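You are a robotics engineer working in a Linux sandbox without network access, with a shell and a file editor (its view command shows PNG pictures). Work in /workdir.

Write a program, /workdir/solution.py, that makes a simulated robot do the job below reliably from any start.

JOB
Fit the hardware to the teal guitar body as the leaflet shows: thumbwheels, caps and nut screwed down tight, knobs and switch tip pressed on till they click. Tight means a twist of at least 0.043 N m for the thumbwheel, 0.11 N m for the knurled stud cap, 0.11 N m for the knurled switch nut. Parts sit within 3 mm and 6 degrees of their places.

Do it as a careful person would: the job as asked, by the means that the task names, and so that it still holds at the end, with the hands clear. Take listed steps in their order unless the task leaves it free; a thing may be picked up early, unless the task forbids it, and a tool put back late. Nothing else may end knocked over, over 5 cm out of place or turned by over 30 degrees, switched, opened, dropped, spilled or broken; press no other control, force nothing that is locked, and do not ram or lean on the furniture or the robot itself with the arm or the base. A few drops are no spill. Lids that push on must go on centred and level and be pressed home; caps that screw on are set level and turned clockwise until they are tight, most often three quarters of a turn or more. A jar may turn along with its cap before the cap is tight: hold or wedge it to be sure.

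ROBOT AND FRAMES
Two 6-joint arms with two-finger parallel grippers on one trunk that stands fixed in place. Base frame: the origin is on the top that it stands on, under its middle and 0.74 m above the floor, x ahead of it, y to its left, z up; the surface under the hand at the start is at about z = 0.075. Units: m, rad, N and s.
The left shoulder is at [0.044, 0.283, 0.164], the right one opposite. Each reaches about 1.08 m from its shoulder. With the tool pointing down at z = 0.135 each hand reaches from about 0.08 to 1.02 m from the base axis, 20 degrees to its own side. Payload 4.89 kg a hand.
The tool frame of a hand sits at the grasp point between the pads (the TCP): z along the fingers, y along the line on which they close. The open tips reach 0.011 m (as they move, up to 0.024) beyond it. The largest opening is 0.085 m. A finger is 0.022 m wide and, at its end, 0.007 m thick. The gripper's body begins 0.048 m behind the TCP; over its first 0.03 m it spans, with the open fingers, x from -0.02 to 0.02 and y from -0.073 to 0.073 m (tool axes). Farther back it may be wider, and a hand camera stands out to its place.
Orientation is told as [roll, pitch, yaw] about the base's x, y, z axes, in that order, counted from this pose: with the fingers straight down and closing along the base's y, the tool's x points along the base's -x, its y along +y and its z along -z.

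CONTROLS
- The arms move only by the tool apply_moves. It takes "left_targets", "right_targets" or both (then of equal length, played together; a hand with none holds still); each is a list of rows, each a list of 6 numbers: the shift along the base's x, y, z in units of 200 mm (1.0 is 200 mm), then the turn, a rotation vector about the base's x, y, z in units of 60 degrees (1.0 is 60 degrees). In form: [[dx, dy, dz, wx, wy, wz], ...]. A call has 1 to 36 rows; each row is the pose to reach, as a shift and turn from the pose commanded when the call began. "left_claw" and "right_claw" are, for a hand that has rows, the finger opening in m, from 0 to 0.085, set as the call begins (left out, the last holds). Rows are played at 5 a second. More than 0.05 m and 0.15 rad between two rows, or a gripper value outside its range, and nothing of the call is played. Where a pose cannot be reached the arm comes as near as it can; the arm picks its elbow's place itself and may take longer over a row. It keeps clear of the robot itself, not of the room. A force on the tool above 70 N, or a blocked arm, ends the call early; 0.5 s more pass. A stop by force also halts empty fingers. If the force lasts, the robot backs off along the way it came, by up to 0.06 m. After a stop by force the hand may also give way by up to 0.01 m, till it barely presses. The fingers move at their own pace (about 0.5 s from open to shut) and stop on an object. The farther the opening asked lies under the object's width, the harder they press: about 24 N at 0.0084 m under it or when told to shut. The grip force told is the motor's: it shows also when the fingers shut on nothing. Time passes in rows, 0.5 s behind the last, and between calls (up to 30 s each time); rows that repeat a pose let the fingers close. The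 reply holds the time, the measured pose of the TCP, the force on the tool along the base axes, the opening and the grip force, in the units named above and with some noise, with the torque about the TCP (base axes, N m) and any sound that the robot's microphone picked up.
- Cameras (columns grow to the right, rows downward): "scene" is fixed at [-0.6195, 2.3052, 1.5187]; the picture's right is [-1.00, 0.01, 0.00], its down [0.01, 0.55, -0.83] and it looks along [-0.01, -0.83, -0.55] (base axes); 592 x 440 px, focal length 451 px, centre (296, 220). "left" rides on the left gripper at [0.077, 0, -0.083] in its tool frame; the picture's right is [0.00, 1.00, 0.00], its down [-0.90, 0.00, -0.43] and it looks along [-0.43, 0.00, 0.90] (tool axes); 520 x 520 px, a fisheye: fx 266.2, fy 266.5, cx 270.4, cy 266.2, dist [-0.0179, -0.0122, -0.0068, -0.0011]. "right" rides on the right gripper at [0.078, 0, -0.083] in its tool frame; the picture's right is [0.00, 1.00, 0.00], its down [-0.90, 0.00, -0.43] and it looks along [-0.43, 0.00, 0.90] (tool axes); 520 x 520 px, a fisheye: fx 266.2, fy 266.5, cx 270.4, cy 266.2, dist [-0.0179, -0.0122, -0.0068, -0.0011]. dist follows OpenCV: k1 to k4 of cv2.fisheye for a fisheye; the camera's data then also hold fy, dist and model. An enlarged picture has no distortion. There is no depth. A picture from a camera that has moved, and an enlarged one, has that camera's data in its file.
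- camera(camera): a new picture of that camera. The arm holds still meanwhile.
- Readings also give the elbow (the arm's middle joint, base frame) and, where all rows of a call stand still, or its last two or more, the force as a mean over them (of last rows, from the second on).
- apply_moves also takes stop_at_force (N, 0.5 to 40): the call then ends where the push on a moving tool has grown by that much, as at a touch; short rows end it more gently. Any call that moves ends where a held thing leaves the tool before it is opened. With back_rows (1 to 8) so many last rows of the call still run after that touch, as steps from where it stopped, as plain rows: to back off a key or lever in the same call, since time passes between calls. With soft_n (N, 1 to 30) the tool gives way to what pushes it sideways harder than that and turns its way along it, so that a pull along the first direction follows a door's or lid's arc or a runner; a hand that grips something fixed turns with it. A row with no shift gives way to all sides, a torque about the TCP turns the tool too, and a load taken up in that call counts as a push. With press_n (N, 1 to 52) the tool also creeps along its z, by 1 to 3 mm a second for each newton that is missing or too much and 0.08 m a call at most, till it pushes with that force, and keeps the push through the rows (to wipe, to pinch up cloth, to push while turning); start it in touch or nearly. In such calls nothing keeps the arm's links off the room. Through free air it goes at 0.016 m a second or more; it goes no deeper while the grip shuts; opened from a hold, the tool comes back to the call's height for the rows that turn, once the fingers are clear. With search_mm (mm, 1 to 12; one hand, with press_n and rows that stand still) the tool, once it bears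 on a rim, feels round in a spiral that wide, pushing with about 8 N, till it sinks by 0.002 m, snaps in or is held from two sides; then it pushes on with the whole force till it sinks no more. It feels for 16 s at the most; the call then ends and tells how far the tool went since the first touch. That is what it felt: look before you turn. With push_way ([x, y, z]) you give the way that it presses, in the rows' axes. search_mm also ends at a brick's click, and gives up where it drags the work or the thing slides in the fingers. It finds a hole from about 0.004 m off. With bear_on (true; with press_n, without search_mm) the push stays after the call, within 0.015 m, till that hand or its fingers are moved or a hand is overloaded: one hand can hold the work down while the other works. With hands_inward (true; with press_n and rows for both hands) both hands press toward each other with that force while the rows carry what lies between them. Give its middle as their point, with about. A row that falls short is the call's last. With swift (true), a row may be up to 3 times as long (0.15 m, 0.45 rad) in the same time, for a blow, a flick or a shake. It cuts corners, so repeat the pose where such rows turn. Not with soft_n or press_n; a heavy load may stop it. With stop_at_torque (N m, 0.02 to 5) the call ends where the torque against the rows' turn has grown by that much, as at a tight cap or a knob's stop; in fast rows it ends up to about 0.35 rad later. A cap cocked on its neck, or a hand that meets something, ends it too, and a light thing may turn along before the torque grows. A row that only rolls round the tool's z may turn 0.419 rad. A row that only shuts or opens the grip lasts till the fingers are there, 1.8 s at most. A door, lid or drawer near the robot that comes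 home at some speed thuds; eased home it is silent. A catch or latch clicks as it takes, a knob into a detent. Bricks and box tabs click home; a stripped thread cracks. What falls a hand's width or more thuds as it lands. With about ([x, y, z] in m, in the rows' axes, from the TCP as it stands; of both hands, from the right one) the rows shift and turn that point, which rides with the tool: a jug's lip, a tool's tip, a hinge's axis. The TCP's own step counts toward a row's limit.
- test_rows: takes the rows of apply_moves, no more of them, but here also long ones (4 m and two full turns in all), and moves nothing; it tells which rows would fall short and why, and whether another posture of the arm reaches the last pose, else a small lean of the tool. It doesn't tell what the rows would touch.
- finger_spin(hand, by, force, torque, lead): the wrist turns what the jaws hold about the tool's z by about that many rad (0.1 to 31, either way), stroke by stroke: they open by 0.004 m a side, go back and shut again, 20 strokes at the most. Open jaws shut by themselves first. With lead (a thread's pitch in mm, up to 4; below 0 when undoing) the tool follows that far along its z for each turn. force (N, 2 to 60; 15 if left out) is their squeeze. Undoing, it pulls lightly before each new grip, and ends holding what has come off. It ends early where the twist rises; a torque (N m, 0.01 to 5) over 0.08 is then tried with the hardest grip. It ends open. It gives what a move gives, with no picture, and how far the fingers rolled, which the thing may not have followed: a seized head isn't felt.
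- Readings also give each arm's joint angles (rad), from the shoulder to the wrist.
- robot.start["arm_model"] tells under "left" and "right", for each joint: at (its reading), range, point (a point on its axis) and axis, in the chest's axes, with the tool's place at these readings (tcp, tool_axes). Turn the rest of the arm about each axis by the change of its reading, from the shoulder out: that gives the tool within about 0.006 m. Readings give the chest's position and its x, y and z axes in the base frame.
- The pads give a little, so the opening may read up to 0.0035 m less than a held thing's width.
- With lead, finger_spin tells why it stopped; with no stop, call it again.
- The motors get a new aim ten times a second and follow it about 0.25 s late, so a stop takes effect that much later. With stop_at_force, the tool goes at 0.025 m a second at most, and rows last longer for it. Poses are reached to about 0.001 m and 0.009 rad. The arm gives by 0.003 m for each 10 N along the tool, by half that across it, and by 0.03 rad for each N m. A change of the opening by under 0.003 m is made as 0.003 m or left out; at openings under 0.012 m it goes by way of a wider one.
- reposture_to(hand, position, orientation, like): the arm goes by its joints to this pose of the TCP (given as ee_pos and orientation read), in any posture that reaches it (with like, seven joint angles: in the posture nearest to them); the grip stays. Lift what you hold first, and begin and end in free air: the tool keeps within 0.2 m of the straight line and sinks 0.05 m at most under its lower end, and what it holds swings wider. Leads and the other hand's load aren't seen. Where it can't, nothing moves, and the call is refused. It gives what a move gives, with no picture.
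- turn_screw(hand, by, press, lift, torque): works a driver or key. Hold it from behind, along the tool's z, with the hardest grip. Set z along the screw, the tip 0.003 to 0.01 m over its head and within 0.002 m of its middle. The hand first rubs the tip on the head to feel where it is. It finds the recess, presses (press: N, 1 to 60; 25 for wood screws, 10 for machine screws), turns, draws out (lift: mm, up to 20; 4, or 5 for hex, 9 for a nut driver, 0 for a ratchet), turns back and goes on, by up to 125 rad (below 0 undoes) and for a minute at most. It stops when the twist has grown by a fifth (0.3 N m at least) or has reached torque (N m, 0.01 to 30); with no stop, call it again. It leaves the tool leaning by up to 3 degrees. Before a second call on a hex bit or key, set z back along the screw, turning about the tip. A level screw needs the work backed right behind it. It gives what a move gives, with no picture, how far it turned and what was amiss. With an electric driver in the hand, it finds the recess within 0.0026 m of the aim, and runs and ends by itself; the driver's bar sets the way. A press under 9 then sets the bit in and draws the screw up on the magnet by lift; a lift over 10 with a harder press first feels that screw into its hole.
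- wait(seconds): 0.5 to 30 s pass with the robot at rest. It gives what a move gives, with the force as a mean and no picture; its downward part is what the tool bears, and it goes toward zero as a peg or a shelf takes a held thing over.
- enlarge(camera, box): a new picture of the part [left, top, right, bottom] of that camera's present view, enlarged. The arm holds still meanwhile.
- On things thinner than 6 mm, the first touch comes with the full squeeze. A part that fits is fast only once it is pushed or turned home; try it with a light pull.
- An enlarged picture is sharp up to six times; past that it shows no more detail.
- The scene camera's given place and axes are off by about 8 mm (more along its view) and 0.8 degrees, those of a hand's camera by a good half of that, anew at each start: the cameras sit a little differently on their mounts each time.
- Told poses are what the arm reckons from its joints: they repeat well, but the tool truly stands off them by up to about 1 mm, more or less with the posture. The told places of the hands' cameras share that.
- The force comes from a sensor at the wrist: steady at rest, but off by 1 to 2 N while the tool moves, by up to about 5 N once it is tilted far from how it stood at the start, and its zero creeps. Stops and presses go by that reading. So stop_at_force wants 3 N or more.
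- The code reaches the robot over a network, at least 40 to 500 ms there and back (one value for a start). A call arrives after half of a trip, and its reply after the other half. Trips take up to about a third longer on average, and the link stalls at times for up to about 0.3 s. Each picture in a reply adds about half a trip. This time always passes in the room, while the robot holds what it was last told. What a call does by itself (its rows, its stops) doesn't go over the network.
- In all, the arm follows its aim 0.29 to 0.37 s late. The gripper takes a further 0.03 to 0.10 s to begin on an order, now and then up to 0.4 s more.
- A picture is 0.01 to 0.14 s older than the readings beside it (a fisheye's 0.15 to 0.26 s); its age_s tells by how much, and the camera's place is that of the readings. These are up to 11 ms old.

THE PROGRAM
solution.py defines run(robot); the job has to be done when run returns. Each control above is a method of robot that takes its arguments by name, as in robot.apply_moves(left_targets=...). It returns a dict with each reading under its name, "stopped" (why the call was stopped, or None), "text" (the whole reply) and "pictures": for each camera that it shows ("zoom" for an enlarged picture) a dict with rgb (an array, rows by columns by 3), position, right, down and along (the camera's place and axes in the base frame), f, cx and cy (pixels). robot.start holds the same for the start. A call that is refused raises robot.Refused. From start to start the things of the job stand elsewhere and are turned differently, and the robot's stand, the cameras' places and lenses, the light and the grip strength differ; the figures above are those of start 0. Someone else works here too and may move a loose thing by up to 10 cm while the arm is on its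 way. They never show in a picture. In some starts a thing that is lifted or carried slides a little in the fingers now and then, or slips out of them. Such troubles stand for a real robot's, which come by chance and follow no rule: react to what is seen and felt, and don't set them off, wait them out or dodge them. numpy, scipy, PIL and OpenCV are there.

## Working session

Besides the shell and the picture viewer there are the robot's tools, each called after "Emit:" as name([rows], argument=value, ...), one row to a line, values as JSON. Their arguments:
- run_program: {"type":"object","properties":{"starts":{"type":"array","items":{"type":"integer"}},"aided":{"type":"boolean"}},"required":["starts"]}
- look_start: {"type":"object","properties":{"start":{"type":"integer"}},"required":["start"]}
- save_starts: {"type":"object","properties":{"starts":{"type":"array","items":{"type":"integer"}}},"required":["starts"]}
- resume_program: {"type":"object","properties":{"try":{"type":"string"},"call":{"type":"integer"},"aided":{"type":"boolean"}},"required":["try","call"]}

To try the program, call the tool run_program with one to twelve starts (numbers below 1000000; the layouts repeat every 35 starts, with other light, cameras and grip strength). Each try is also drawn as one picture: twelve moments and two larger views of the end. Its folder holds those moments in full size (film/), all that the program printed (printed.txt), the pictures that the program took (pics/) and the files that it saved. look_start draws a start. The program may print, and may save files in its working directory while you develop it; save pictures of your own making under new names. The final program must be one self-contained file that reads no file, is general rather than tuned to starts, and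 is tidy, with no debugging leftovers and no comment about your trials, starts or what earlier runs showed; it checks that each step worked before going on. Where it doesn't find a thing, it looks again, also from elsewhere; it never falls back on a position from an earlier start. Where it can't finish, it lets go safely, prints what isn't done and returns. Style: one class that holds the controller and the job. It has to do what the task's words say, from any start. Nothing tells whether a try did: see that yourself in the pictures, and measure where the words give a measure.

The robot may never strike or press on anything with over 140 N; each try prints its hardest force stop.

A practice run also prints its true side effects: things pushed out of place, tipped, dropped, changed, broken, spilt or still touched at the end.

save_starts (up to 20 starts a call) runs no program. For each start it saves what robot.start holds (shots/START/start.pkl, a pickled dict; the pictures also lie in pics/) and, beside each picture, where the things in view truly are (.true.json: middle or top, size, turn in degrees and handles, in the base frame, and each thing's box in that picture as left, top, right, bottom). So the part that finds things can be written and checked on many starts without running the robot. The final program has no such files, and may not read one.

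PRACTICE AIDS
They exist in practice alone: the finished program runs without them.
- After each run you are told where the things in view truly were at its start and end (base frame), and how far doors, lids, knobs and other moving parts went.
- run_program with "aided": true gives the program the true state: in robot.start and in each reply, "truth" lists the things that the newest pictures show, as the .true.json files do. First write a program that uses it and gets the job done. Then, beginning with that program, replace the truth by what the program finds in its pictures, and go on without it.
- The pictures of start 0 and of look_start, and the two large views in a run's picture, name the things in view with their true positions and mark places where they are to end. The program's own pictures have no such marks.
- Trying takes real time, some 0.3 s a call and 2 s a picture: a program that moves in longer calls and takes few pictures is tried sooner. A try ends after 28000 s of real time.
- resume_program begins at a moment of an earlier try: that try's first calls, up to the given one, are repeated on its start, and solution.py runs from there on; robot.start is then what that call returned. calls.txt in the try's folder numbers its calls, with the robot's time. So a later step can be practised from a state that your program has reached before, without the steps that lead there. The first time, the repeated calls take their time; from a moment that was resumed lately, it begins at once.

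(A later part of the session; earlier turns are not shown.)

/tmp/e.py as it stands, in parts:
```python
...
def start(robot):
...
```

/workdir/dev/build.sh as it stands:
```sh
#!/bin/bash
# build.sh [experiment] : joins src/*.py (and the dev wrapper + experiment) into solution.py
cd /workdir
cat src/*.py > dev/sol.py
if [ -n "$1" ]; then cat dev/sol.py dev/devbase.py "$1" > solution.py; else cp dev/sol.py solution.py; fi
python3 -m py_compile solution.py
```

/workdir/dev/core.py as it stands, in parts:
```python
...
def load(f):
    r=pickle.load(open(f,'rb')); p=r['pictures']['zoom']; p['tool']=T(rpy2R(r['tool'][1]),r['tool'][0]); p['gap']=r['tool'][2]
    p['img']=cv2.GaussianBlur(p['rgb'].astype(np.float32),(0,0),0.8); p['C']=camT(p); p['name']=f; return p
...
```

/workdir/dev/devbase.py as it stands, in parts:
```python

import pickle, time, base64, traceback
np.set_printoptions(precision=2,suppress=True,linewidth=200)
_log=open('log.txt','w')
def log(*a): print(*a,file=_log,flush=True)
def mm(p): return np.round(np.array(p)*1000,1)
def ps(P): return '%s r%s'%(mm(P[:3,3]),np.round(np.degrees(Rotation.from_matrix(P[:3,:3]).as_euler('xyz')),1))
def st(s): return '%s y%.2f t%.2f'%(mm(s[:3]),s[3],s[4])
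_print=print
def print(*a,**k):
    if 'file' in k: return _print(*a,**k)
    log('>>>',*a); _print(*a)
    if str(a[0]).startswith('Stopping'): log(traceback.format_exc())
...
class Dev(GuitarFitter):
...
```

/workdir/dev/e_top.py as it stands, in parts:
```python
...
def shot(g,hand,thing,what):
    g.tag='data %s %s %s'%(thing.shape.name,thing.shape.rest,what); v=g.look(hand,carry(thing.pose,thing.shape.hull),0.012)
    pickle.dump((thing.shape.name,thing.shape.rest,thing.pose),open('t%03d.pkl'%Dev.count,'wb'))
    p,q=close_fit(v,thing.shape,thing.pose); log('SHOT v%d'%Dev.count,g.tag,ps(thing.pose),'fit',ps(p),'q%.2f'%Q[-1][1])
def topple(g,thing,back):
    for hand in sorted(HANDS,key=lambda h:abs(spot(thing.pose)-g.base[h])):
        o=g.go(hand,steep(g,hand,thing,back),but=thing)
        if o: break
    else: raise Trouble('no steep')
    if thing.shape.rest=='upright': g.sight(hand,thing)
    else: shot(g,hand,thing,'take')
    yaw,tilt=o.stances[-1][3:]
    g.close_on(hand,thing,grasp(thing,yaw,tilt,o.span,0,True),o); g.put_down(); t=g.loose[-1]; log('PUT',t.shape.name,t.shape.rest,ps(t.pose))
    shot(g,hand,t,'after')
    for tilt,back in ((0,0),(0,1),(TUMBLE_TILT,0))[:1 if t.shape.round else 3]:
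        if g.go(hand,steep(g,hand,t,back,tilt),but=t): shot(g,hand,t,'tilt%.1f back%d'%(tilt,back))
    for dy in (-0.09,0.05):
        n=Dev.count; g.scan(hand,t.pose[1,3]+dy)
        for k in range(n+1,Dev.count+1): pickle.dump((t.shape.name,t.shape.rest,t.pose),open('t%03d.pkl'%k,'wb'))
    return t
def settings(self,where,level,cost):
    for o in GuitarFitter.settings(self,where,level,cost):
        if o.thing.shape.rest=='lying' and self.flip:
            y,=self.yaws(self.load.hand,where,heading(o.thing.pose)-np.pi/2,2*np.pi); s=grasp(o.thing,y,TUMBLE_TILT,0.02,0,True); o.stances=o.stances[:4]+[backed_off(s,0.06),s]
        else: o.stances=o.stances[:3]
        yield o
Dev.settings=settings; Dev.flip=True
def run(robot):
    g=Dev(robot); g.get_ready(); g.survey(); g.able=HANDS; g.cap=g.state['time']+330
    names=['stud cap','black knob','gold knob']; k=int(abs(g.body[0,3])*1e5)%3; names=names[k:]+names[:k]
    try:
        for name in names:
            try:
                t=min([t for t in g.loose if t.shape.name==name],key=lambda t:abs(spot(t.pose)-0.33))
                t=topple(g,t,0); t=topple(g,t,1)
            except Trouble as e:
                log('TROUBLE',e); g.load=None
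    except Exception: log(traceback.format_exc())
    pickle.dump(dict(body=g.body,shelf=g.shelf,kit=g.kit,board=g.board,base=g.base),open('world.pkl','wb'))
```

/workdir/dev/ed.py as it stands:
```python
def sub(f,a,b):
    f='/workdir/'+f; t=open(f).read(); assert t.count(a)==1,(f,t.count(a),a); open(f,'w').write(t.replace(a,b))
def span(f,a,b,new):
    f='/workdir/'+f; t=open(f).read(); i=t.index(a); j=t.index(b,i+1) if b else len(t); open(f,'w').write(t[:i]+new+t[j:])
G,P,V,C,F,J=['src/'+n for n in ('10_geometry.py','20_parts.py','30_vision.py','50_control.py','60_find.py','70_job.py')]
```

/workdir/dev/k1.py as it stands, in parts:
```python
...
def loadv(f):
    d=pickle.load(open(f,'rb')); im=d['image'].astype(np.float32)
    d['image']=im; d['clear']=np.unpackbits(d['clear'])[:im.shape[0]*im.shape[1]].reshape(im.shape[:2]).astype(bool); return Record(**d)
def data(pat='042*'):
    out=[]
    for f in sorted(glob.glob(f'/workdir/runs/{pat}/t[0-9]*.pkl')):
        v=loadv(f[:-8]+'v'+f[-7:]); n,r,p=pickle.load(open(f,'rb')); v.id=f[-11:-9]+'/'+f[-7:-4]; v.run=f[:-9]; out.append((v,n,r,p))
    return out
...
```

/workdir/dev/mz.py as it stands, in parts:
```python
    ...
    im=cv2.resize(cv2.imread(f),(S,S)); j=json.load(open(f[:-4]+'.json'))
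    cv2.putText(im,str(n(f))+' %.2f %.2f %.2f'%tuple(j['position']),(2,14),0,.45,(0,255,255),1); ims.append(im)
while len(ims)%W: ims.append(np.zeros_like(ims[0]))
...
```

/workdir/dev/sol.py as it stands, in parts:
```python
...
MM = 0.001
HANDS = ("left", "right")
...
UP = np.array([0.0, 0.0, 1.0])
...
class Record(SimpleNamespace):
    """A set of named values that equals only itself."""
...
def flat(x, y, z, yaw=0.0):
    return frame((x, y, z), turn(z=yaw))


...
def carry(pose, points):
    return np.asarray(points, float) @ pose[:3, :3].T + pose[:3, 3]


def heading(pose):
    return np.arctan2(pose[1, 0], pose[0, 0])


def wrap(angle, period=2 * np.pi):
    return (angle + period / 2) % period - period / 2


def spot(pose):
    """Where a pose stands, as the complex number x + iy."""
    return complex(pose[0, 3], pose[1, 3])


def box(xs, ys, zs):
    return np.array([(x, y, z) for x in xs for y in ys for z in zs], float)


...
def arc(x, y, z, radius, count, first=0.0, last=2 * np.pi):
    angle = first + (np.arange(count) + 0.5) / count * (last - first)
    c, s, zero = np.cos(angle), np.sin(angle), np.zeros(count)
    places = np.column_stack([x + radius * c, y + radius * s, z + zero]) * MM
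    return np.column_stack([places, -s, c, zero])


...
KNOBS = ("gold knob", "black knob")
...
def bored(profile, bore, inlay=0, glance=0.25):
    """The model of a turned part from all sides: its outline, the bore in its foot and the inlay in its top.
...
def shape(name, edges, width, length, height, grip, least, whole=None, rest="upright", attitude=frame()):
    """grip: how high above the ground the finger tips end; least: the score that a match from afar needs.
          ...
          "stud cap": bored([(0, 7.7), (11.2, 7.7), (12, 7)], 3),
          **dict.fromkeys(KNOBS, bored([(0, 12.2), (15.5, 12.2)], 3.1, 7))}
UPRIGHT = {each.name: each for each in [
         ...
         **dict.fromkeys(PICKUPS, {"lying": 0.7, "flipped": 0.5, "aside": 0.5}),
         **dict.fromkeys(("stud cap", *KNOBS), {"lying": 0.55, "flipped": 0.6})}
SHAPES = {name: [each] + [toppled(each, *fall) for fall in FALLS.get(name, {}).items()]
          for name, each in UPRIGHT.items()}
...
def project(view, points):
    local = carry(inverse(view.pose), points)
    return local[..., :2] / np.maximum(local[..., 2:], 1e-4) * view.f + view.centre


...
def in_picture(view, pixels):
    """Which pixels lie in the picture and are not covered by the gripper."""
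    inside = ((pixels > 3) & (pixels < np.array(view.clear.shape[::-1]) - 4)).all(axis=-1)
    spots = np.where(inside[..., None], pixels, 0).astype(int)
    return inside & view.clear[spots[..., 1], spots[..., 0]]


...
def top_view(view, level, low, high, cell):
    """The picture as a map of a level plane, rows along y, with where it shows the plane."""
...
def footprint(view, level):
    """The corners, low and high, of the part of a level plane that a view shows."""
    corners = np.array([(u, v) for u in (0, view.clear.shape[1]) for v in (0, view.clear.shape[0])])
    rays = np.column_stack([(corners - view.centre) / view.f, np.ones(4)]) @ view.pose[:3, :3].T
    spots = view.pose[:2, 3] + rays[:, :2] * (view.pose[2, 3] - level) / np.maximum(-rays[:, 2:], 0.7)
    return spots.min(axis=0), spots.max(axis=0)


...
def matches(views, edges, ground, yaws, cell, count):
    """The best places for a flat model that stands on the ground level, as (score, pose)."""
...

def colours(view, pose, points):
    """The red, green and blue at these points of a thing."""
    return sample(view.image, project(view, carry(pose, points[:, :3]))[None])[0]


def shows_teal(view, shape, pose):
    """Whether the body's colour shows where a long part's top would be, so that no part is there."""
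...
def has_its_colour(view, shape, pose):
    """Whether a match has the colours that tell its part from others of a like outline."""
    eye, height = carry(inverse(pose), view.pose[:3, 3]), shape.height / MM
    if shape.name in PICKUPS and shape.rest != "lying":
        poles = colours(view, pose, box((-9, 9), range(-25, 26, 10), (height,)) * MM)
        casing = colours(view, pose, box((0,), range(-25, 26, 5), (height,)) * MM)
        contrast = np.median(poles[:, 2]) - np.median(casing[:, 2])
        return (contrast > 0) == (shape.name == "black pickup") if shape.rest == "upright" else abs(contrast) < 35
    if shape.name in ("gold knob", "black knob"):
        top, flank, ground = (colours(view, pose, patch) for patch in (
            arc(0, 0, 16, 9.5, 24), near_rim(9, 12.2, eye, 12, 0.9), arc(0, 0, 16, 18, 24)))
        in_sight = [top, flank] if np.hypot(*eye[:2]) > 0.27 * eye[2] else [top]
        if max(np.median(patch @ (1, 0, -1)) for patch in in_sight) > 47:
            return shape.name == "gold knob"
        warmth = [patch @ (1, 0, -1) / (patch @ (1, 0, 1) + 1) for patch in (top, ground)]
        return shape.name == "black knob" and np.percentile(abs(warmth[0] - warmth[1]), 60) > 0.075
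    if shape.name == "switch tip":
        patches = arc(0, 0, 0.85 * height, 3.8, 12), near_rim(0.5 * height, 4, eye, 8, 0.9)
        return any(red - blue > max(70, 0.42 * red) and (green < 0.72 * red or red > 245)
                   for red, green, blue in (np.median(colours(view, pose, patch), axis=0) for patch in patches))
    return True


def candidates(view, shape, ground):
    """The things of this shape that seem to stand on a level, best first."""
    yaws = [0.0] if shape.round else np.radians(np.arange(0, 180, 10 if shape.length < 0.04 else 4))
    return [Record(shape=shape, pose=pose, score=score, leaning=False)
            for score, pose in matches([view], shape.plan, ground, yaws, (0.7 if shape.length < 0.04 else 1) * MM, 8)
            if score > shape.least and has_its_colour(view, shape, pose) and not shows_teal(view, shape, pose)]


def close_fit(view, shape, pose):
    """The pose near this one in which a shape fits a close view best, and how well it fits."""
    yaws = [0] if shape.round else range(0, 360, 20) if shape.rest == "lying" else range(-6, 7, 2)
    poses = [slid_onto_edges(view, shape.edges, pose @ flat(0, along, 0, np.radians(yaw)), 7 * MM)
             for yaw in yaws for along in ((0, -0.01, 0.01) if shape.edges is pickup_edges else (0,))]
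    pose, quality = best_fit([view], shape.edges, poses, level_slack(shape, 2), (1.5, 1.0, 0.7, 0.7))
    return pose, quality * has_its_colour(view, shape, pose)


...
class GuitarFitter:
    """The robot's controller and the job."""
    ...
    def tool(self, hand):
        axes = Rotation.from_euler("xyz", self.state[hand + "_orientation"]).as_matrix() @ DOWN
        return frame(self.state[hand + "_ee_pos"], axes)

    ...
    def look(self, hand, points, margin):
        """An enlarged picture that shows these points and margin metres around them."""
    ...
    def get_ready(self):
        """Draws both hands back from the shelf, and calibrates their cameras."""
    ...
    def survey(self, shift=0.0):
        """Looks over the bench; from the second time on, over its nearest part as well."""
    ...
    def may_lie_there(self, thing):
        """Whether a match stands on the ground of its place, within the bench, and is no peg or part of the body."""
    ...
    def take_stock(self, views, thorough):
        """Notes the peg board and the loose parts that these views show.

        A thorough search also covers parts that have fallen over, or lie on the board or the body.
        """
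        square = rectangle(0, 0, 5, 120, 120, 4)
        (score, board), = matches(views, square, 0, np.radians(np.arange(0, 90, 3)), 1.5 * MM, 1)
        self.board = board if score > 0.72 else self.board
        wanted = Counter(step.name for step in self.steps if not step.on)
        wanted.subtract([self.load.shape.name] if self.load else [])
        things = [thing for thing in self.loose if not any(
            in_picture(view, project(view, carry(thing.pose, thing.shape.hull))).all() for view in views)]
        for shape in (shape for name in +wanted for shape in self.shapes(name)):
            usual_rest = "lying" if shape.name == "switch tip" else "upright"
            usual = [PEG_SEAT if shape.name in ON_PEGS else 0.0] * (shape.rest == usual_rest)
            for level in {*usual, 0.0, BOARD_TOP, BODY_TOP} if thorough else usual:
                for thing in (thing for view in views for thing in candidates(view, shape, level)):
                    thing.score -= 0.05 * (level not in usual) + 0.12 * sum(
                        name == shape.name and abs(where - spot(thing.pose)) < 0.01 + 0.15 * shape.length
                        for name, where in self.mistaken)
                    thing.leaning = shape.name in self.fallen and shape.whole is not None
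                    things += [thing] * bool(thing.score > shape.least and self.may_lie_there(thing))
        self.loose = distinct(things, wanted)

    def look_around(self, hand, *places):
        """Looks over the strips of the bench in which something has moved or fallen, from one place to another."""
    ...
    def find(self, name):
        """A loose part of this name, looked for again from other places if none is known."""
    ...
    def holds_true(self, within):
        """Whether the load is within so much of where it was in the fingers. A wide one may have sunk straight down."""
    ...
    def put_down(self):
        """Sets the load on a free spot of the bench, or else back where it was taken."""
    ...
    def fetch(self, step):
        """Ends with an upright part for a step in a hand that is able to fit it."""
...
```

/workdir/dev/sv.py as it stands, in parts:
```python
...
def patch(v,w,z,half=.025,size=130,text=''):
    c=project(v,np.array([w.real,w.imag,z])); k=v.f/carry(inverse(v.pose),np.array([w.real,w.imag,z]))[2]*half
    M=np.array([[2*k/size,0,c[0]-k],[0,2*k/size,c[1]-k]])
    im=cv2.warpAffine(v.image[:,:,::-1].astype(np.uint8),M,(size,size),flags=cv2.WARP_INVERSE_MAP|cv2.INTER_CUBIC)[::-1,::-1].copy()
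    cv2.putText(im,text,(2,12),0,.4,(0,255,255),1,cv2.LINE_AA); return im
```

```bash
cd /workdir/dev && python3 - <<'E'
from ed import *
sub(P,'bored([(0, 12.2), (15.5, 12.2)], 3.1, 7)','bored([(0, 12.1), (15.2, 12.1), (16.1, 11.3)], 3.1, 7)')
E
cd .. && cat src/*.py > dev/sol.py && cd dev && cat > k2.py <<'E'
from k1 import *
from multiprocessing import Pool
D=[d for d in data() if d[0].tag=='scan']
def ev(k):
    v,n,r,p=D[k]; s=[x for x in SHAPES[n] if x.rest==r][0]
    if not in_picture(v,project(v,carry(p,s.hull))).all(): return None
    yaws=[0.0] if s.round else np.radians(np.arange(0,180,10))
    m=matches([v],s.plan,0,yaws,0.7*MM,8); d=[abs(spot(q)-spot(p)) for _,q in m]
    t=[(i,round(float(m[i][0]),2),round(d[i]*1000,1),round(float(np.degrees(wrap(heading(m[i][1])-heading(p),np.pi))))) for i in range(8) if d[i]<0.013]
    u=project(v,carry(p,UP*0.01)).astype(int); im=np.pad(v.image,((50,50),(50,50),(0,0)))[u[1]:u[1]+100,u[0]:u[0]+100]
    return v.id,n,r,t,'false',[round(float(m[i][0]),2) for i in range(8) if d[i]>0.013][:3],im
with Pool(2) as P: R=[r for r in P.map(ev,range(len(D))) if r]
for r in R: print(*r[:-1])
ims=[cv2.resize(r[-1][...,::-1].astype(np.uint8),(160,160)) for r in R]; W=10
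while len(ims)%W: ims.append(np.zeros_like(ims[0]))
cv2.imwrite('/workdir/pics/m.png',np.vstack([np.hstack(ims[i:i+W]) for i in range(0,len(ims),W)]))
E
time python3 k2.py
```

```text
27/027 black knob lying [] false [0.61, 0.55, 0.55]
27/028 black knob lying [(5, 0.51, 9.0, -4)] false [0.56, 0.55, 0.55]
27/035 black knob flipped [(0, 0.91, 0.9, 86)] false [0.71, 0.7, 0.57]
27/036 black knob flipped [(0, 0.71, 0.7, 86)] false [0.7, 0.69, 0.5]
27/044 gold knob lying [(0, 0.76, 5.2, -1)] false [0.56, 0.51, 0.51]
27/045 gold knob lying [(0, 0.88, 2.5, -1)] false [0.56, 0.55, 0.55]
29/023 black knob lying [] false [0.78, 0.75, 0.68]
29/024 black knob lying [(7, 0.47, 4.5, 5)] false [0.61, 0.51, 0.5]
29/030 black knob flipped [(0, 0.57, 0.6, 65)] false [0.38, 0.38, 0.37]
29/033 black knob flipped [(0, 0.73, 1.1, 65)] false [0.42, 0.42, 0.38]
29/040 gold knob lying [(0, 0.8, 3.6, -3)] false [0.51, 0.51, 0.48]
29/043 gold knob lying [(0, 0.92, 1.9, -3)] false [0.5, 0.49, 0.47]
29/049 gold knob flipped [(0, 0.94, 0.8, -63)] false [0.61, 0.56, 0.47]
29/050 gold knob flipped [(0, 0.94, 1.5, -63)] false [0.65, 0.54, 0.35]
t3/023 black knob lying [(0, 0.56, 2.1, -88)] false [0.52, 0.52, 0.49]
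t3/024 black knob lying [(1, 0.46, 1.8, 2)] false [0.5, 0.44, 0.43]
t3/031 black knob flipped [(0, 0.83, 0.5, 62)] false [0.7, 0.7, 0.45]
t3/032 black knob flipped [(0, 0.79, 0.4, 62)] false [0.54, 0.45, 0.4]
t3/040 gold knob lying [(0, 0.81, 6.3, 2)] false [0.55, 0.51, 0.49]
t3/041 gold knob lying [(0, 0.88, 5.2, 2)] false [0.49, 0.44, 0.44]
30/023 black knob lying [(1, 0.55, 4.5, -90)] false [0.6, 0.51, 0.51]
30/024 black knob lying [(7, 0.47, 2.9, 0)] false [0.55, 0.55, 0.54]
30/031 black knob flipped [(0, 0.85, 0.5, -90)] false [0.7, 0.7, 0.63]
30/032 black knob flipped [(0, 0.76, 0.8, -90)] false [0.7, 0.6, 0.6]
30/040 gold knob lying [(0, 0.8, 3.6, 4)] false [0.61, 0.54, 0.53]
30/041 gold knob lying [(0, 0.77, 4.2, -6)] false [0.56, 0.55, 0.55]
30/048 gold knob flipped [(0, 0.95, 1.1, -65)] false [0.7, 0.68, 0.66]
30/049 gold knob flipped [(0, 0.93, 0.9, -65)] false [0.84, 0.68, 0.64]
real	0m2.368s
user	0m3.458s
sys	0m0.450s
```

View /workdir/pics/m.png

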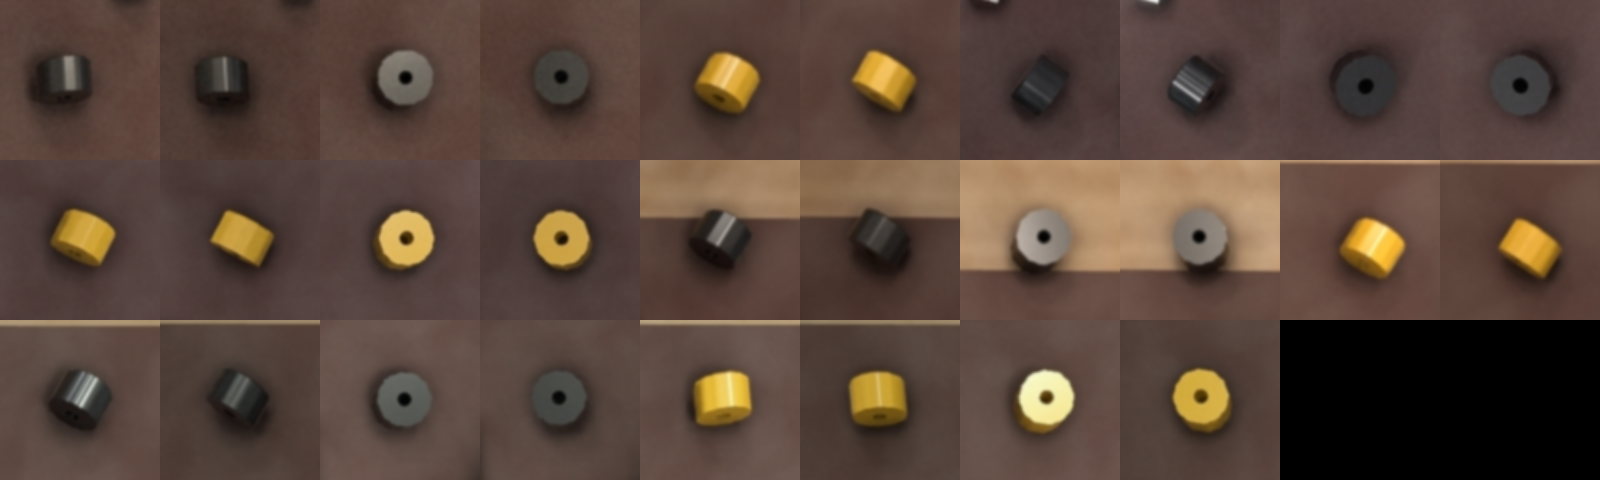

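```bash
cd /workdir/dev && python3 - <<'E'
from ed import *
sub(V,'''def colours(view, pose, points):''','''def blobs(view, shape, ground, count=6):
    """The poses at which a patch of a shape's size differs most in hue from the ground all round it."""
    level, cell = ground + shape.height / 2, shape.width / 12
    low, high = footprint(view, level)
    image, shown = top_view(view, level, low, high, cell)
    hue = np.log(image + 15)
    hue -= hue.mean(axis=2, keepdims=True)
    inner, outer = cv2.GaussianBlur(hue, (0, 0), 2.2), cv2.GaussianBlur(hue, (0, 0), 1.2)
    ring = np.round(arc(0, 0, 0, 11, 12)[:, :2] / MM).astype(int)
    contrast = np.sort([np.linalg.norm(inner - np.roll(outer, way, (0, 1)), axis=2) for way in ring], axis=0)[1]
    contrast *= cv2.erode(shown.astype(np.uint8), np.ones((11, 11)))
    rows, columns = np.nonzero((contrast == cv2.dilate(contrast, np.ones((11, 11)))) & (contrast > 0.05))
    order = np.argsort(-contrast[rows, columns])[:count]
    return [(contrast[rows[k],columns[k]],flat(low[0] + columns[k] * cell, low[1] + rows[k] * cell, ground)) for k in order]


def colours(view, pose, points):''')
E
cd .. && cat src/*.py > dev/sol.py && cd dev && cat > k3.py <<'E'
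from k1 import *
from multiprocessing import Pool
import time
sol.has_its_colour=lambda *a:True
D=[d for d in data() if d[0].tag=='scan' and d[2]=='lying']
def ev(k):
    v,n,r,p=D[k]; s=[x for x in SHAPES[n] if x.rest==r][0]
    if not in_picture(v,project(v,carry(p,s.hull))).all(): return None
    t0=time.time(); out=[]; ims=[]
    for c,q in blobs(v,s,0,12):
        f,ql=close_fit(v,s,q); tr=abs(spot(q)-spot(p))<0.015
        col=np.median(colours(v,f,box((-4,0,4),(-4,0,4),(23,))*MM),axis=0).astype(int)
        out.append('%s%.2f/%.2f'%('*' if tr else '',c,ql)+(' (%.1f %.0f %s)'%(abs(spot(f)-spot(p))*1000,np.degrees(wrap(heading(f)-heading(p),np.pi)),col) if tr else ''))
        u=project(v,carry(f,UP*0.01)).astype(int); im=np.pad(v.image,((50,50),(50,50),(0,0)))[u[1]+10:u[1]+90,u[0]+10:u[0]+90]
        im=cv2.resize(im[...,::-1].astype(np.uint8),(110,110)); cv2.putText(im,'%.2f %.2f'%(c,ql),(2,12),0,.4,(0,255,255),1); ims.append(im)
    return v.id,n,' '.join(out),'%.1fs'%(time.time()-t0),np.hstack(ims+[np.zeros((110,110,3),np.uint8)]*(12-len(ims)))
with Pool(2) as P: R=[r for r in P.map(ev,range(len(D))) if r]
for r in R: print(*r[:-1])
cv2.imwrite('/workdir/pics/m.png',np.vstack([r[-1] for r in R if 'black' in r[1]]))
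E
time python3 k3.py
```

```text
27/027 black knob 0.31/0.77 0.29/0.58 0.29/0.55 0.27/0.67 0.22/0.52 0.21/0.46 0.21/0.55 0.21/0.39 0.20/0.28 0.19/0.42 0.19/0.52 0.19/0.44 4.4s
27/028 black knob 0.48/0.40 0.36/0.43 0.36/0.55 0.31/0.74 0.30/0.42 0.27/0.18 0.26/0.54 0.26/0.57 0.25/0.19 0.25/0.52 0.24/0.48 0.22/0.44 4.4s
27/044 gold knob *0.61/0.98 (2.7 0 [227 179  83]) 0.40/0.46 0.39/0.43 0.32/0.41 0.26/0.67 0.25/0.39 0.25/0.59 0.24/0.52 0.23/0.82 0.22/0.39 0.21/0.41 0.21/0.46 4.4s
27/045 gold knob *0.61/0.93 (2.2 -0 [230 180  75]) 0.55/0.51 0.45/0.53 0.38/0.41 0.35/0.35 0.33/0.14 0.32/0.32 0.30/0.47 0.30/0.44 0.28/0.25 0.27/0.20 0.24/0.59 4.3s
29/023 black knob 0.43/0.39 0.41/0.29 0.32/0.52 0.28/0.24 0.28/0.41 0.28/0.44 0.24/0.30 0.23/0.52 0.23/0.40 0.19/0.40 0.18/0.25 0.18/0.27 4.3s
29/024 black knob 0.38/0.37 0.25/0.44 0.21/0.42 0.21/0.26 0.20/0.28 *0.17/0.82 (3.7 -1 [82 81 83]) 0.14/0.55 0.14/0.30 0.14/0.29 0.14/0.31 0.14/0.33 0.13/0.27 4.3s
29/040 gold knob *0.65/0.97 (1.2 -1 [209 164  64]) 0.26/0.63 0.22/0.46 0.22/0.46 0.22/0.48 0.22/0.48 0.21/0.54 0.19/0.60 0.19/0.24 0.19/0.37 0.19/0.27 0.18/0.69 4.4s
29/043 gold knob *0.61/0.78 (1.3 -1 [200 159  64]) 0.30/0.25 0.25/0.27 0.24/0.55 0.24/0.52 0.24/0.41 0.24/0.25 0.24/0.33 0.22/0.44 0.22/0.40 0.18/0.52 0.14/0.45 4.5s
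t3/023 black knob 0.34/0.52 0.30/0.27 0.26/0.42 0.25/0.28 0.23/0.40 0.22/0.48 0.21/0.28 0.20/0.28 0.19/0.29 0.19/0.14 0.19/0.19 0.19/0.49 4.4s
t3/024 black knob 0.35/0.49 0.31/0.35 0.29/0.51 0.26/0.41 0.24/0.22 0.22/0.30 0.21/0.43 0.19/0.31 0.17/0.30 0.17/0.38 0.17/0.27 0.16/0.25 4.4s
t3/040 gold knob *0.59/0.92 (5.7 0 [254 215 112]) 0.35/0.50 0.30/0.35 0.25/0.38 0.24/0.32 0.23/0.49 0.22/0.54 0.22/0.32 0.21/0.46 0.21/0.39 0.19/0.35 0.19/0.27 4.6s
t3/041 gold knob *0.66/0.79 (5.6 0 [235 175  62]) 0.31/0.38 0.27/0.45 0.23/0.22 0.23/0.37 0.22/0.42 0.21/0.56 0.19/0.42 0.17/0.40 0.17/0.28 0.16/0.26 0.14/0.57 4.5s
30/023 black knob 0.34/0.56 0.31/0.62 0.26/0.43 0.24/0.76 0.23/0.33 0.23/0.52 0.22/0.59 0.22/0.36 0.21/0.41 0.21/0.43 0.20/0.45 0.20/0.39 4.5s
30/024 black knob 0.51/0.49 0.41/0.58 0.37/0.31 0.36/0.34 0.35/0.49 0.32/0.45 0.31/0.25 0.29/0.32 0.28/0.43 0.25/0.19 0.24/0.77 0.23/0.46 4.5s
30/040 gold knob *0.65/0.98 (0.8 -0 [239 203  83]) 0.31/0.56 0.29/0.44 0.26/0.57 0.24/0.76 0.23/0.45 0.23/0.34 0.23/0.42 0.22/0.76 0.22/0.62 0.22/0.42 0.19/0.22 4.6s
30/041 gold knob *0.67/0.98 (1.2 -1 [200 163  53]) 0.49/0.59 0.41/0.47 0.39/0.31 0.32/0.36 0.32/0.41 0.30/0.24 0.30/0.57 0.27/0.54 0.24/0.73 0.23/0.43 0.23/0.39 4.5s
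real	0m36.290s
user	1m3.847s
sys	0m7.135s
```

View /workdir/pics/m.png

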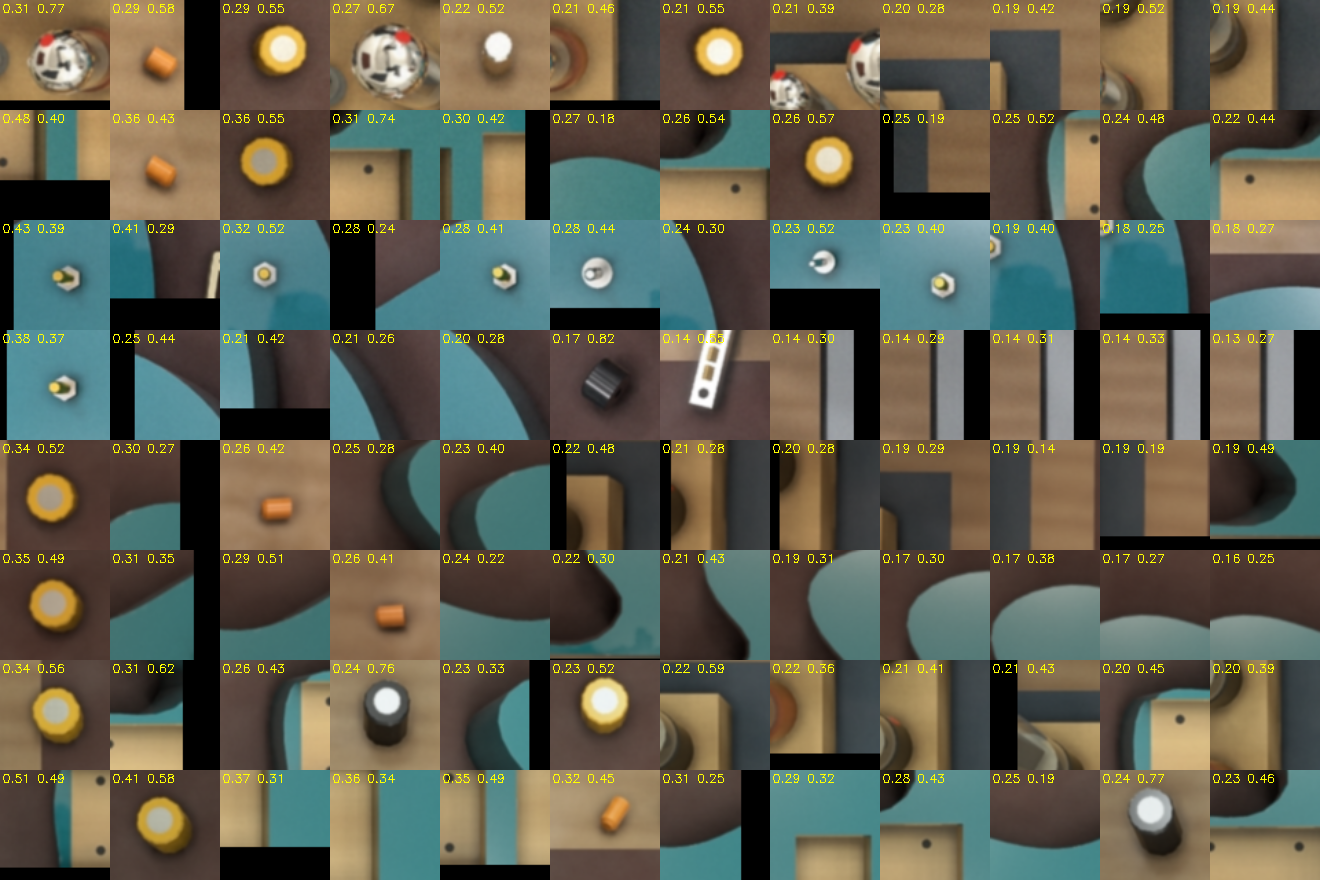

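```bash
cd /workdir/dev && python3 - <<'E'
from ed import *
span(V,'def blobs(','def colours(','''def grey_patches(view, shape, ground):
    """The poses at which a patch of a shape's size is greyer than the ground all round it."""
    level, cell = ground + shape.height / 2, shape.width / 12
    low, high = footprint(view, level)
    image, shown = top_view(view, level, low, high, cell)
    tint = np.minimum(abs(np.log((image[..., 0] + 10) / (image[..., 1] + 10)) - 0.02), 0.25)
    ring = np.round(arc(0, 0, 0, 11, 12)[:, :2] / MM).astype(int)
    outer = np.sort([np.roll(cv2.GaussianBlur(tint, (0, 0), 1.2), way, (0, 1)) for way in ring], axis=0)[2]
    contrast = (outer - cv2.GaussianBlur(tint, (0, 0), 2.2)) * cv2.erode(shown.astype(np.uint8), np.ones((11, 11)))
    rows, columns = np.nonzero((contrast == cv2.dilate(contrast, np.ones((11, 11)))) & (contrast > 0.04))
    return sorted([(contrast[row,column],flat(low[0] + column * cell, low[1] + row * cell, ground)) for row, column in zip(rows, columns)],key=lambda e:-e[0])


''')
E
cd .. && cat src/*.py > dev/sol.py && cd dev && sed -i "s/blobs(v,s,0,12)/grey_patches(v,s,0)[:12]/; s/d\[2\]=='lying'\]/d[2]=='lying' and 'gold' not in d[1]]/" k3.py && python3 - <<'E'
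t=open('/workdir/dev/k3.py').read()
t=t.replace("def ev(k):","""import pickle
for run,nums,xy,h in (('042_start27',range(19,52),(0.232,-0.079),-88),('042_start29',range(55,60),(0.3057,-0.2276),-116)):
    for k in nums:
        try: v=loadv(f'/workdir/runs/{run}/v{k:03d}.pkl')
        except OSError: continue
        v.id=run[-2:]+'/%d'%k
        if v.tag in('scan','peer'): D.append((v,'stud cap','lying',flat(*xy,0,np.radians(h))))
def ev(k):""").replace(" if 'black' in r[1]","")
open('/workdir/dev/k3.py','w').write(t)
E
time python3 k3.py
```

```text
27/027 black knob *0.17/0.92 (8.3 1 [72 69 64]) 0.17/0.76 0.16/0.53 0.15/0.54 0.15/0.70 0.12/0.52 0.10/0.73 0.09/0.67 0.08/0.38 0.08/0.52 0.08/0.60 0.08/0.67 4.5s
27/028 black knob *0.18/0.95 (8.7 1 [77 73 67]) 0.15/0.58 0.12/0.54 0.12/0.31 0.11/0.52 0.11/0.46 0.11/0.54 0.10/0.35 0.10/0.39 0.09/0.37 0.09/0.41 0.08/0.21 4.6s
29/023 black knob 0.18/0.45 *0.17/0.89 (3.0 -1 [46 45 47]) 0.14/0.39 0.13/0.41 0.13/0.38 0.13/0.66 0.12/0.52 0.12/0.56 0.11/0.50 0.10/0.71 0.10/0.58 0.10/0.42 4.4s
29/024 black knob *0.17/0.82 (3.7 -1 [82 81 83]) 0.13/0.36 0.12/0.54 0.12/0.59 0.11/0.30 0.11/0.68 0.10/0.58 0.10/0.56 0.10/0.29 0.09/0.46 0.09/0.31 0.09/0.49 4.5s
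t3/023 black knob 0.19/0.57 0.18/0.34 0.18/0.54 0.14/0.41 *0.13/0.88 (1.4 1 [125 120 114]) 0.13/0.50 0.11/0.52 0.11/0.42 0.11/0.36 0.05/0.21 0.04/0.25 4.1s
t3/024 black knob 0.18/0.53 0.15/0.38 *0.12/0.70 (0.7 -0 [63 59 54]) 0.12/0.48 0.08/0.38 0.07/0.30 0.04/0.21 0.04/0.22 0.04/0.40 3.3s
30/023 black knob 0.13/0.53 0.11/0.62 *0.11/0.99 (0.5 -0 [91 95 94]) 0.10/0.68 0.08/0.56 0.07/0.32 0.07/0.28 0.07/0.76 0.06/0.48 0.05/0.32 0.05/0.65 0.05/0.63 4.5s
30/024 black knob *0.11/0.82 (1.2 0 [69 71 67]) 0.11/0.58 0.07/0.52 0.07/0.53 0.07/0.78 0.07/0.66 0.05/0.43 0.05/0.67 0.04/0.37 3.4s
27/20 stud cap 0.22/0.54 0.19/0.63 0.18/0.54 *0.17/0.81 (5.9 88 [181 149 111]) 0.15/0.66 0.13/0.59 0.13/0.47 0.11/0.55 0.10/0.53 0.08/0.42 0.07/0.60 0.06/0.44 4.4s
27/27 stud cap 0.23/0.59 0.21/0.50 0.18/0.76 *0.18/0.62 (0.7 -11 [92 70 62]) 0.15/0.62 0.12/0.44 0.10/0.78 0.10/0.66 0.10/0.67 0.10/0.72 0.10/0.64 0.08/0.70 4.4s
27/28 stud cap 0.22/0.51 0.18/0.84 0.18/0.58 *0.17/0.76 (5.0 89 [164 135 102]) 0.14/0.57 0.13/0.45 0.12/0.58 0.11/0.44 0.10/0.45 0.09/0.38 3.7s
27/35 stud cap 0.22/0.59 0.20/0.61 *0.18/0.65 (5.8 88 [100  76  65]) 0.16/0.57 0.14/0.60 0.12/0.81 0.12/0.80 0.11/0.83 0.10/0.76 0.10/0.72 0.09/0.75 0.08/0.72 4.4s
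27/36 stud cap 0.21/0.53 0.19/0.56 0.19/0.53 *0.17/0.79 (5.6 88 [185 153 114]) 0.14/0.73 0.13/0.53 0.11/0.49 0.08/0.47 0.08/0.53 0.07/0.61 0.07/0.48 0.06/0.58 4.4s
27/44 stud cap 0.19/0.54 *0.18/0.69 (5.5 88 [164 137 105]) 0.17/0.48 0.14/0.68 0.13/0.53 0.11/0.70 0.10/0.65 0.09/0.56 0.09/0.48 0.09/0.56 0.07/0.60 0.06/0.47 4.4s
27/45 stud cap 0.19/0.50 0.18/0.59 *0.18/0.70 (0.6 7 [85 66 55]) 0.15/0.60 0.10/0.55 1.9s
real	0m34.466s
user	0m53.786s
sys	0m7.530s
```

View /workdir/pics/m.png

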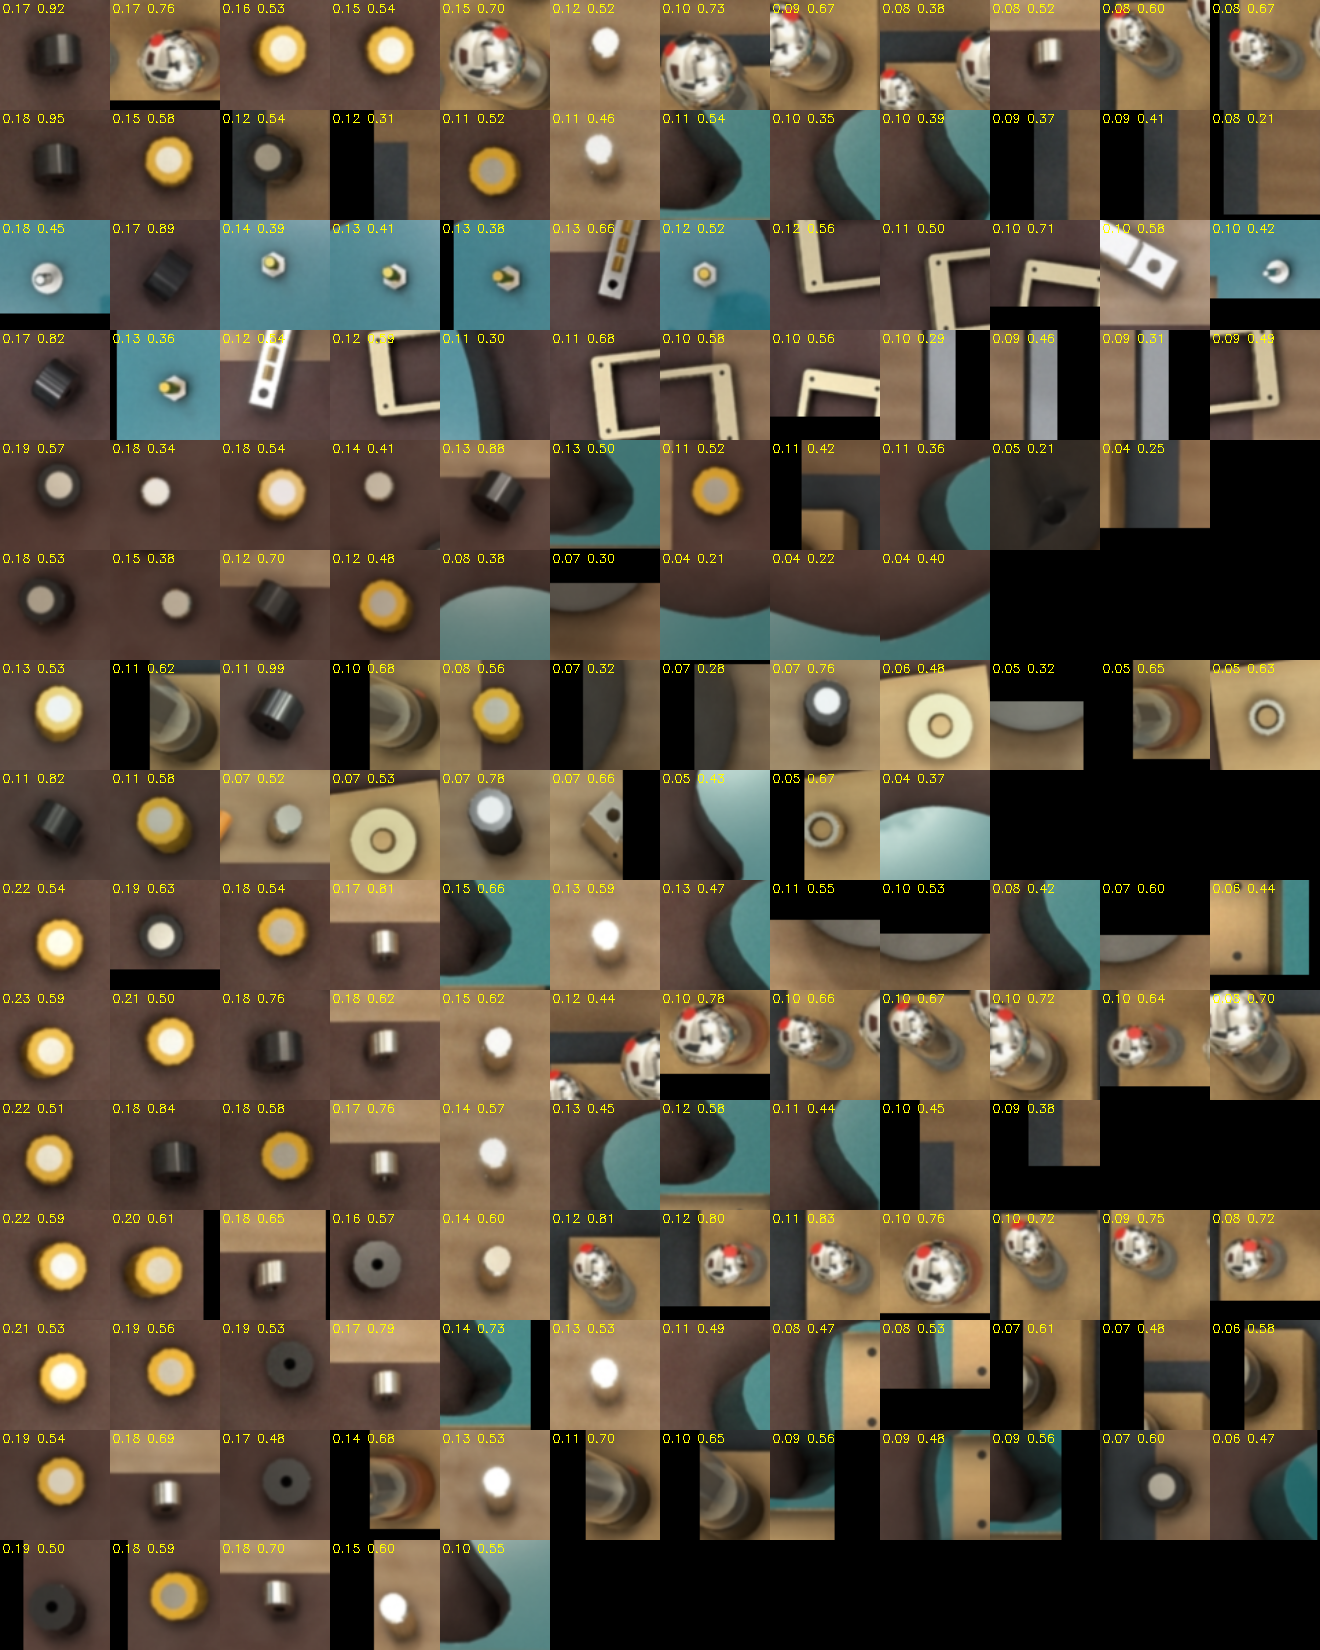

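```bash
cd /workdir/dev && python3 - <<'E'
from ed import *
span(V,'def grey_patches(','def colours(','''def grey_patches(view, shape, ground):
    """The places where a patch of a shape's size is greyer than the ground all round it, as (contrast, pose)."""
    level, cell, near = ground + shape.height / 2, shape.width / 12, np.ones((11, 11))
    low, high = footprint(view, level)
    image, shown = top_view(view, level, low, high, cell)
    tint = np.minimum(abs(np.log((image[..., 0] + 10) / (image[..., 1] + 10)) - 0.02), 0.25)
    ring = np.round(arc(0, 0, 0, 11, 12)[:, :2] / MM).astype(int)
    outer = np.sort([np.roll(cv2.GaussianBlur(tint, (0, 0), 1.2), way, (0, 1)) for way in ring], axis=0)[2]
    contrast = (outer - cv2.GaussianBlur(tint, (0, 0), 2.2)) * cv2.erode(shown.astype(np.uint8), near)
    return [(contrast[row, column], flat(low[0] + column * cell, low[1] + row * cell, ground))
            for row, column in np.argwhere((contrast == cv2.dilate(contrast, near)) & (contrast > 0.07))]


''')
sub(V,'''    if shape.name in ("gold knob", "black knob"):
''','''    if shape.name in KNOBS and shape.rest == "lying":
        red, green, blue = np.median(colours(view, pose, box(range(-6, 7, 2), (-4, 0, 4), (23,)) * MM), axis=0)
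        return blue < 0.55 * red if shape.name == "gold knob" else blue > 0.75 * red > 0.6 * green and green < 170
    if shape.name in KNOBS:
''')
span(V,'def candidates(','def close_fit(','''def candidates(view, shape, ground, possible):
    """The things of this shape that seem to stand on a level, in places that are possible.

    A black or mirroring part on its side has faint outlines, and is sought as a grey patch.
    """
    def things(found):
        return filter(possible, (Record(shape=shape, pose=pose, score=score, leaning=False) for score, pose in found))

    if shape.rest == "lying" and shape.name in ("black knob", "stud cap"):
        fits = [(patch.score, *close_fit(view, shape, patch.pose)) for patch in things(grey_patches(view, shape, ground))]
        found = [(2 * contrast + share / 2, flat(*pose[:2, 3], ground, heading(pose))) for contrast, pose, share in fits]
    else:
        yaws = [0.0] if shape.round else np.radians(np.arange(0, 180, 10 if shape.length < 0.04 else 4))
        found = matches([view], shape.plan, ground, yaws, (0.7 if shape.length < 0.04 else 1) * MM, 8)
    return things((score, pose) for score, pose in found
                  if score > shape.least and has_its_colour(view, shape, pose) and not shows_teal(view, shape, pose))


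''')
sub(F,'''for thing in candidates(view, shape, level)):''','''for thing in candidates(view, shape, level, self.may_lie_there)):''')
sub(F,'''bool(thing.score > shape.least and self.may_lie_there(thing))''','''bool(thing.score > shape.least)''')
sub(P,'''         **dict.fromkeys(("stud cap", *KNOBS), {"lying": 0.55, "flipped": 0.6})}''','''         "stud cap": {"lying": 0.58, "flipped": 0.65}, "gold knob": {"lying": 0.62, "flipped": 0.65},
         "black knob": {"lying": 0.53, "flipped": 0.62}}''')
E
python3 - <<'E'
t=open('/workdir/dev/e_top.py').read()
a=t.index("    shot(g,hand,t,'after')"); b=t.index("def settings")
t=t[:a]+"    return t\n"+t[b:]
t=t.replace("        if o.thing.shape.rest=='lying' and self.flip:","        if self.flip is None: pass\n        elif o.thing.shape.rest=='lying' and self.flip:")
t=t[:t.index("def run(robot)")]+'''def run(robot):
    g=Dev(robot); g.get_ready(); g.survey(); g.able=HANDS; g.cap=g.state['time']+400
    key=round(robot.start['truth'][0]['middle'][0],2) if 0 else None
    x,y=g.body[:2,3]
    plan=PLANS[min(PLANS,key=lambda k:abs(complex(*k)-complex(x,y)))]
    try:
        for name,flip in plan:
            log('=== ',name,flip,g.state['time'])
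            ts=sorted([t for t in g.loose if t.shape.name==name],key=lambda t:abs(spot(t.pose)-0.33)); t=ts[0]; w=spot(t.pose)
            step=[s for s in g.steps if s.name==name and not s.on][0]
            try:
                g.flip=bool(flip); t=topple(g,t,0)
                if flip: t=topple(g,t,1)
                g.flip=None; g.loose.remove(t); g.fallen.add(name); w=spot(t.pose); g.look_around(g.working,w)
            except Trouble as e:
                log('TROUBLE',e); g.load=None; g.flip=None
            Dev.find=lambda self,name:min([t for t in self.loose if t.shape.name==name] or [GuitarFitter.find(self,name)],key=lambda t:(t.shape.rest=='upright',abs(spot(t.pose)-w)))
            for g.setbacks in range(4):
                try:
                    g.fetch(step); log('FETCHED',g.load.shape.rest,g.state['time'],g.holds_true(1.3*MM)); g.tag='data x y fetched'; g.look(g.load.hand,carry(g.tool(g.load.hand)@g.load.held,g.load.shape.hull),0.005); g.put_down(); break
                except Trouble as e: log('TROUBLE',e)
            g.setbacks=0
    except Exception: log(traceback.format_exc())
PLANS={(0.446,0.065):[('stud cap',1),('gold knob',0)],(0.396,0.165):[('black knob',0),('gold knob',1)],(0.394,0.215):[('stud cap',0),('black knob',1)],(0.6,0.3):[('stud cap',0)]}
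PLANS[(0.447,0.0641)]=PLANS[(0.446,0.065)]
'''
open('/workdir/dev/e_top2.py','w').write(t)
E
cd .. && grep -h "^body" runs/042_start*/log.txt | sort | uniq | head -12; grep -h -m1 "^body" runs/0[23]*_start{5,9,12,16}/log.txt 2>/dev/null | sort | uniq | head; dev/build.sh dev/e_top2.py
```

```text
body True [399.2 165.9  42.1] r[  0.   0. -90.] q0.85
body True [399.5 216.   42.3] r[ -0.    0.1 -89.9] q0.90
body True [449.9  66.2  42.3] r[ -0.1  -0.1 -90. ] q0.89
body True [450.2  66.   41.9] r[  0.   -0.1 -89.9] q0.91
body True [399.2  14.8  42.7] r[ -0.   -0.  -89.9] q0.88
body True [399.8  15.6  43. ] r[  0.    0.  -90.1] q0.82
body True [400.   15.5  42.8] r[ -0.1   0.  -90.1] q0.79
body True [449.5 266.1  42.1] r[ -0.1  -0.  -89.9] q0.90
body True [449.5 266.1  42.4] r[ -0.  -0. -90.] q0.92
body True [449.5 266.2  41.8] r[ -0.   -0.1 -90. ] q0.89
body True [449.7 266.1  42. ] r[ -0.  -0. -90.] q0.90
body True [449.8  65.7  42. ] r[  0.  -0. -90.] q0.92
body True [449.9  65.9  42.1] r[  0.  -0. -90.] q0.93
body True [449.9  65.9  42.2] r[  0.   -0.1 -90. ] q0.94
```

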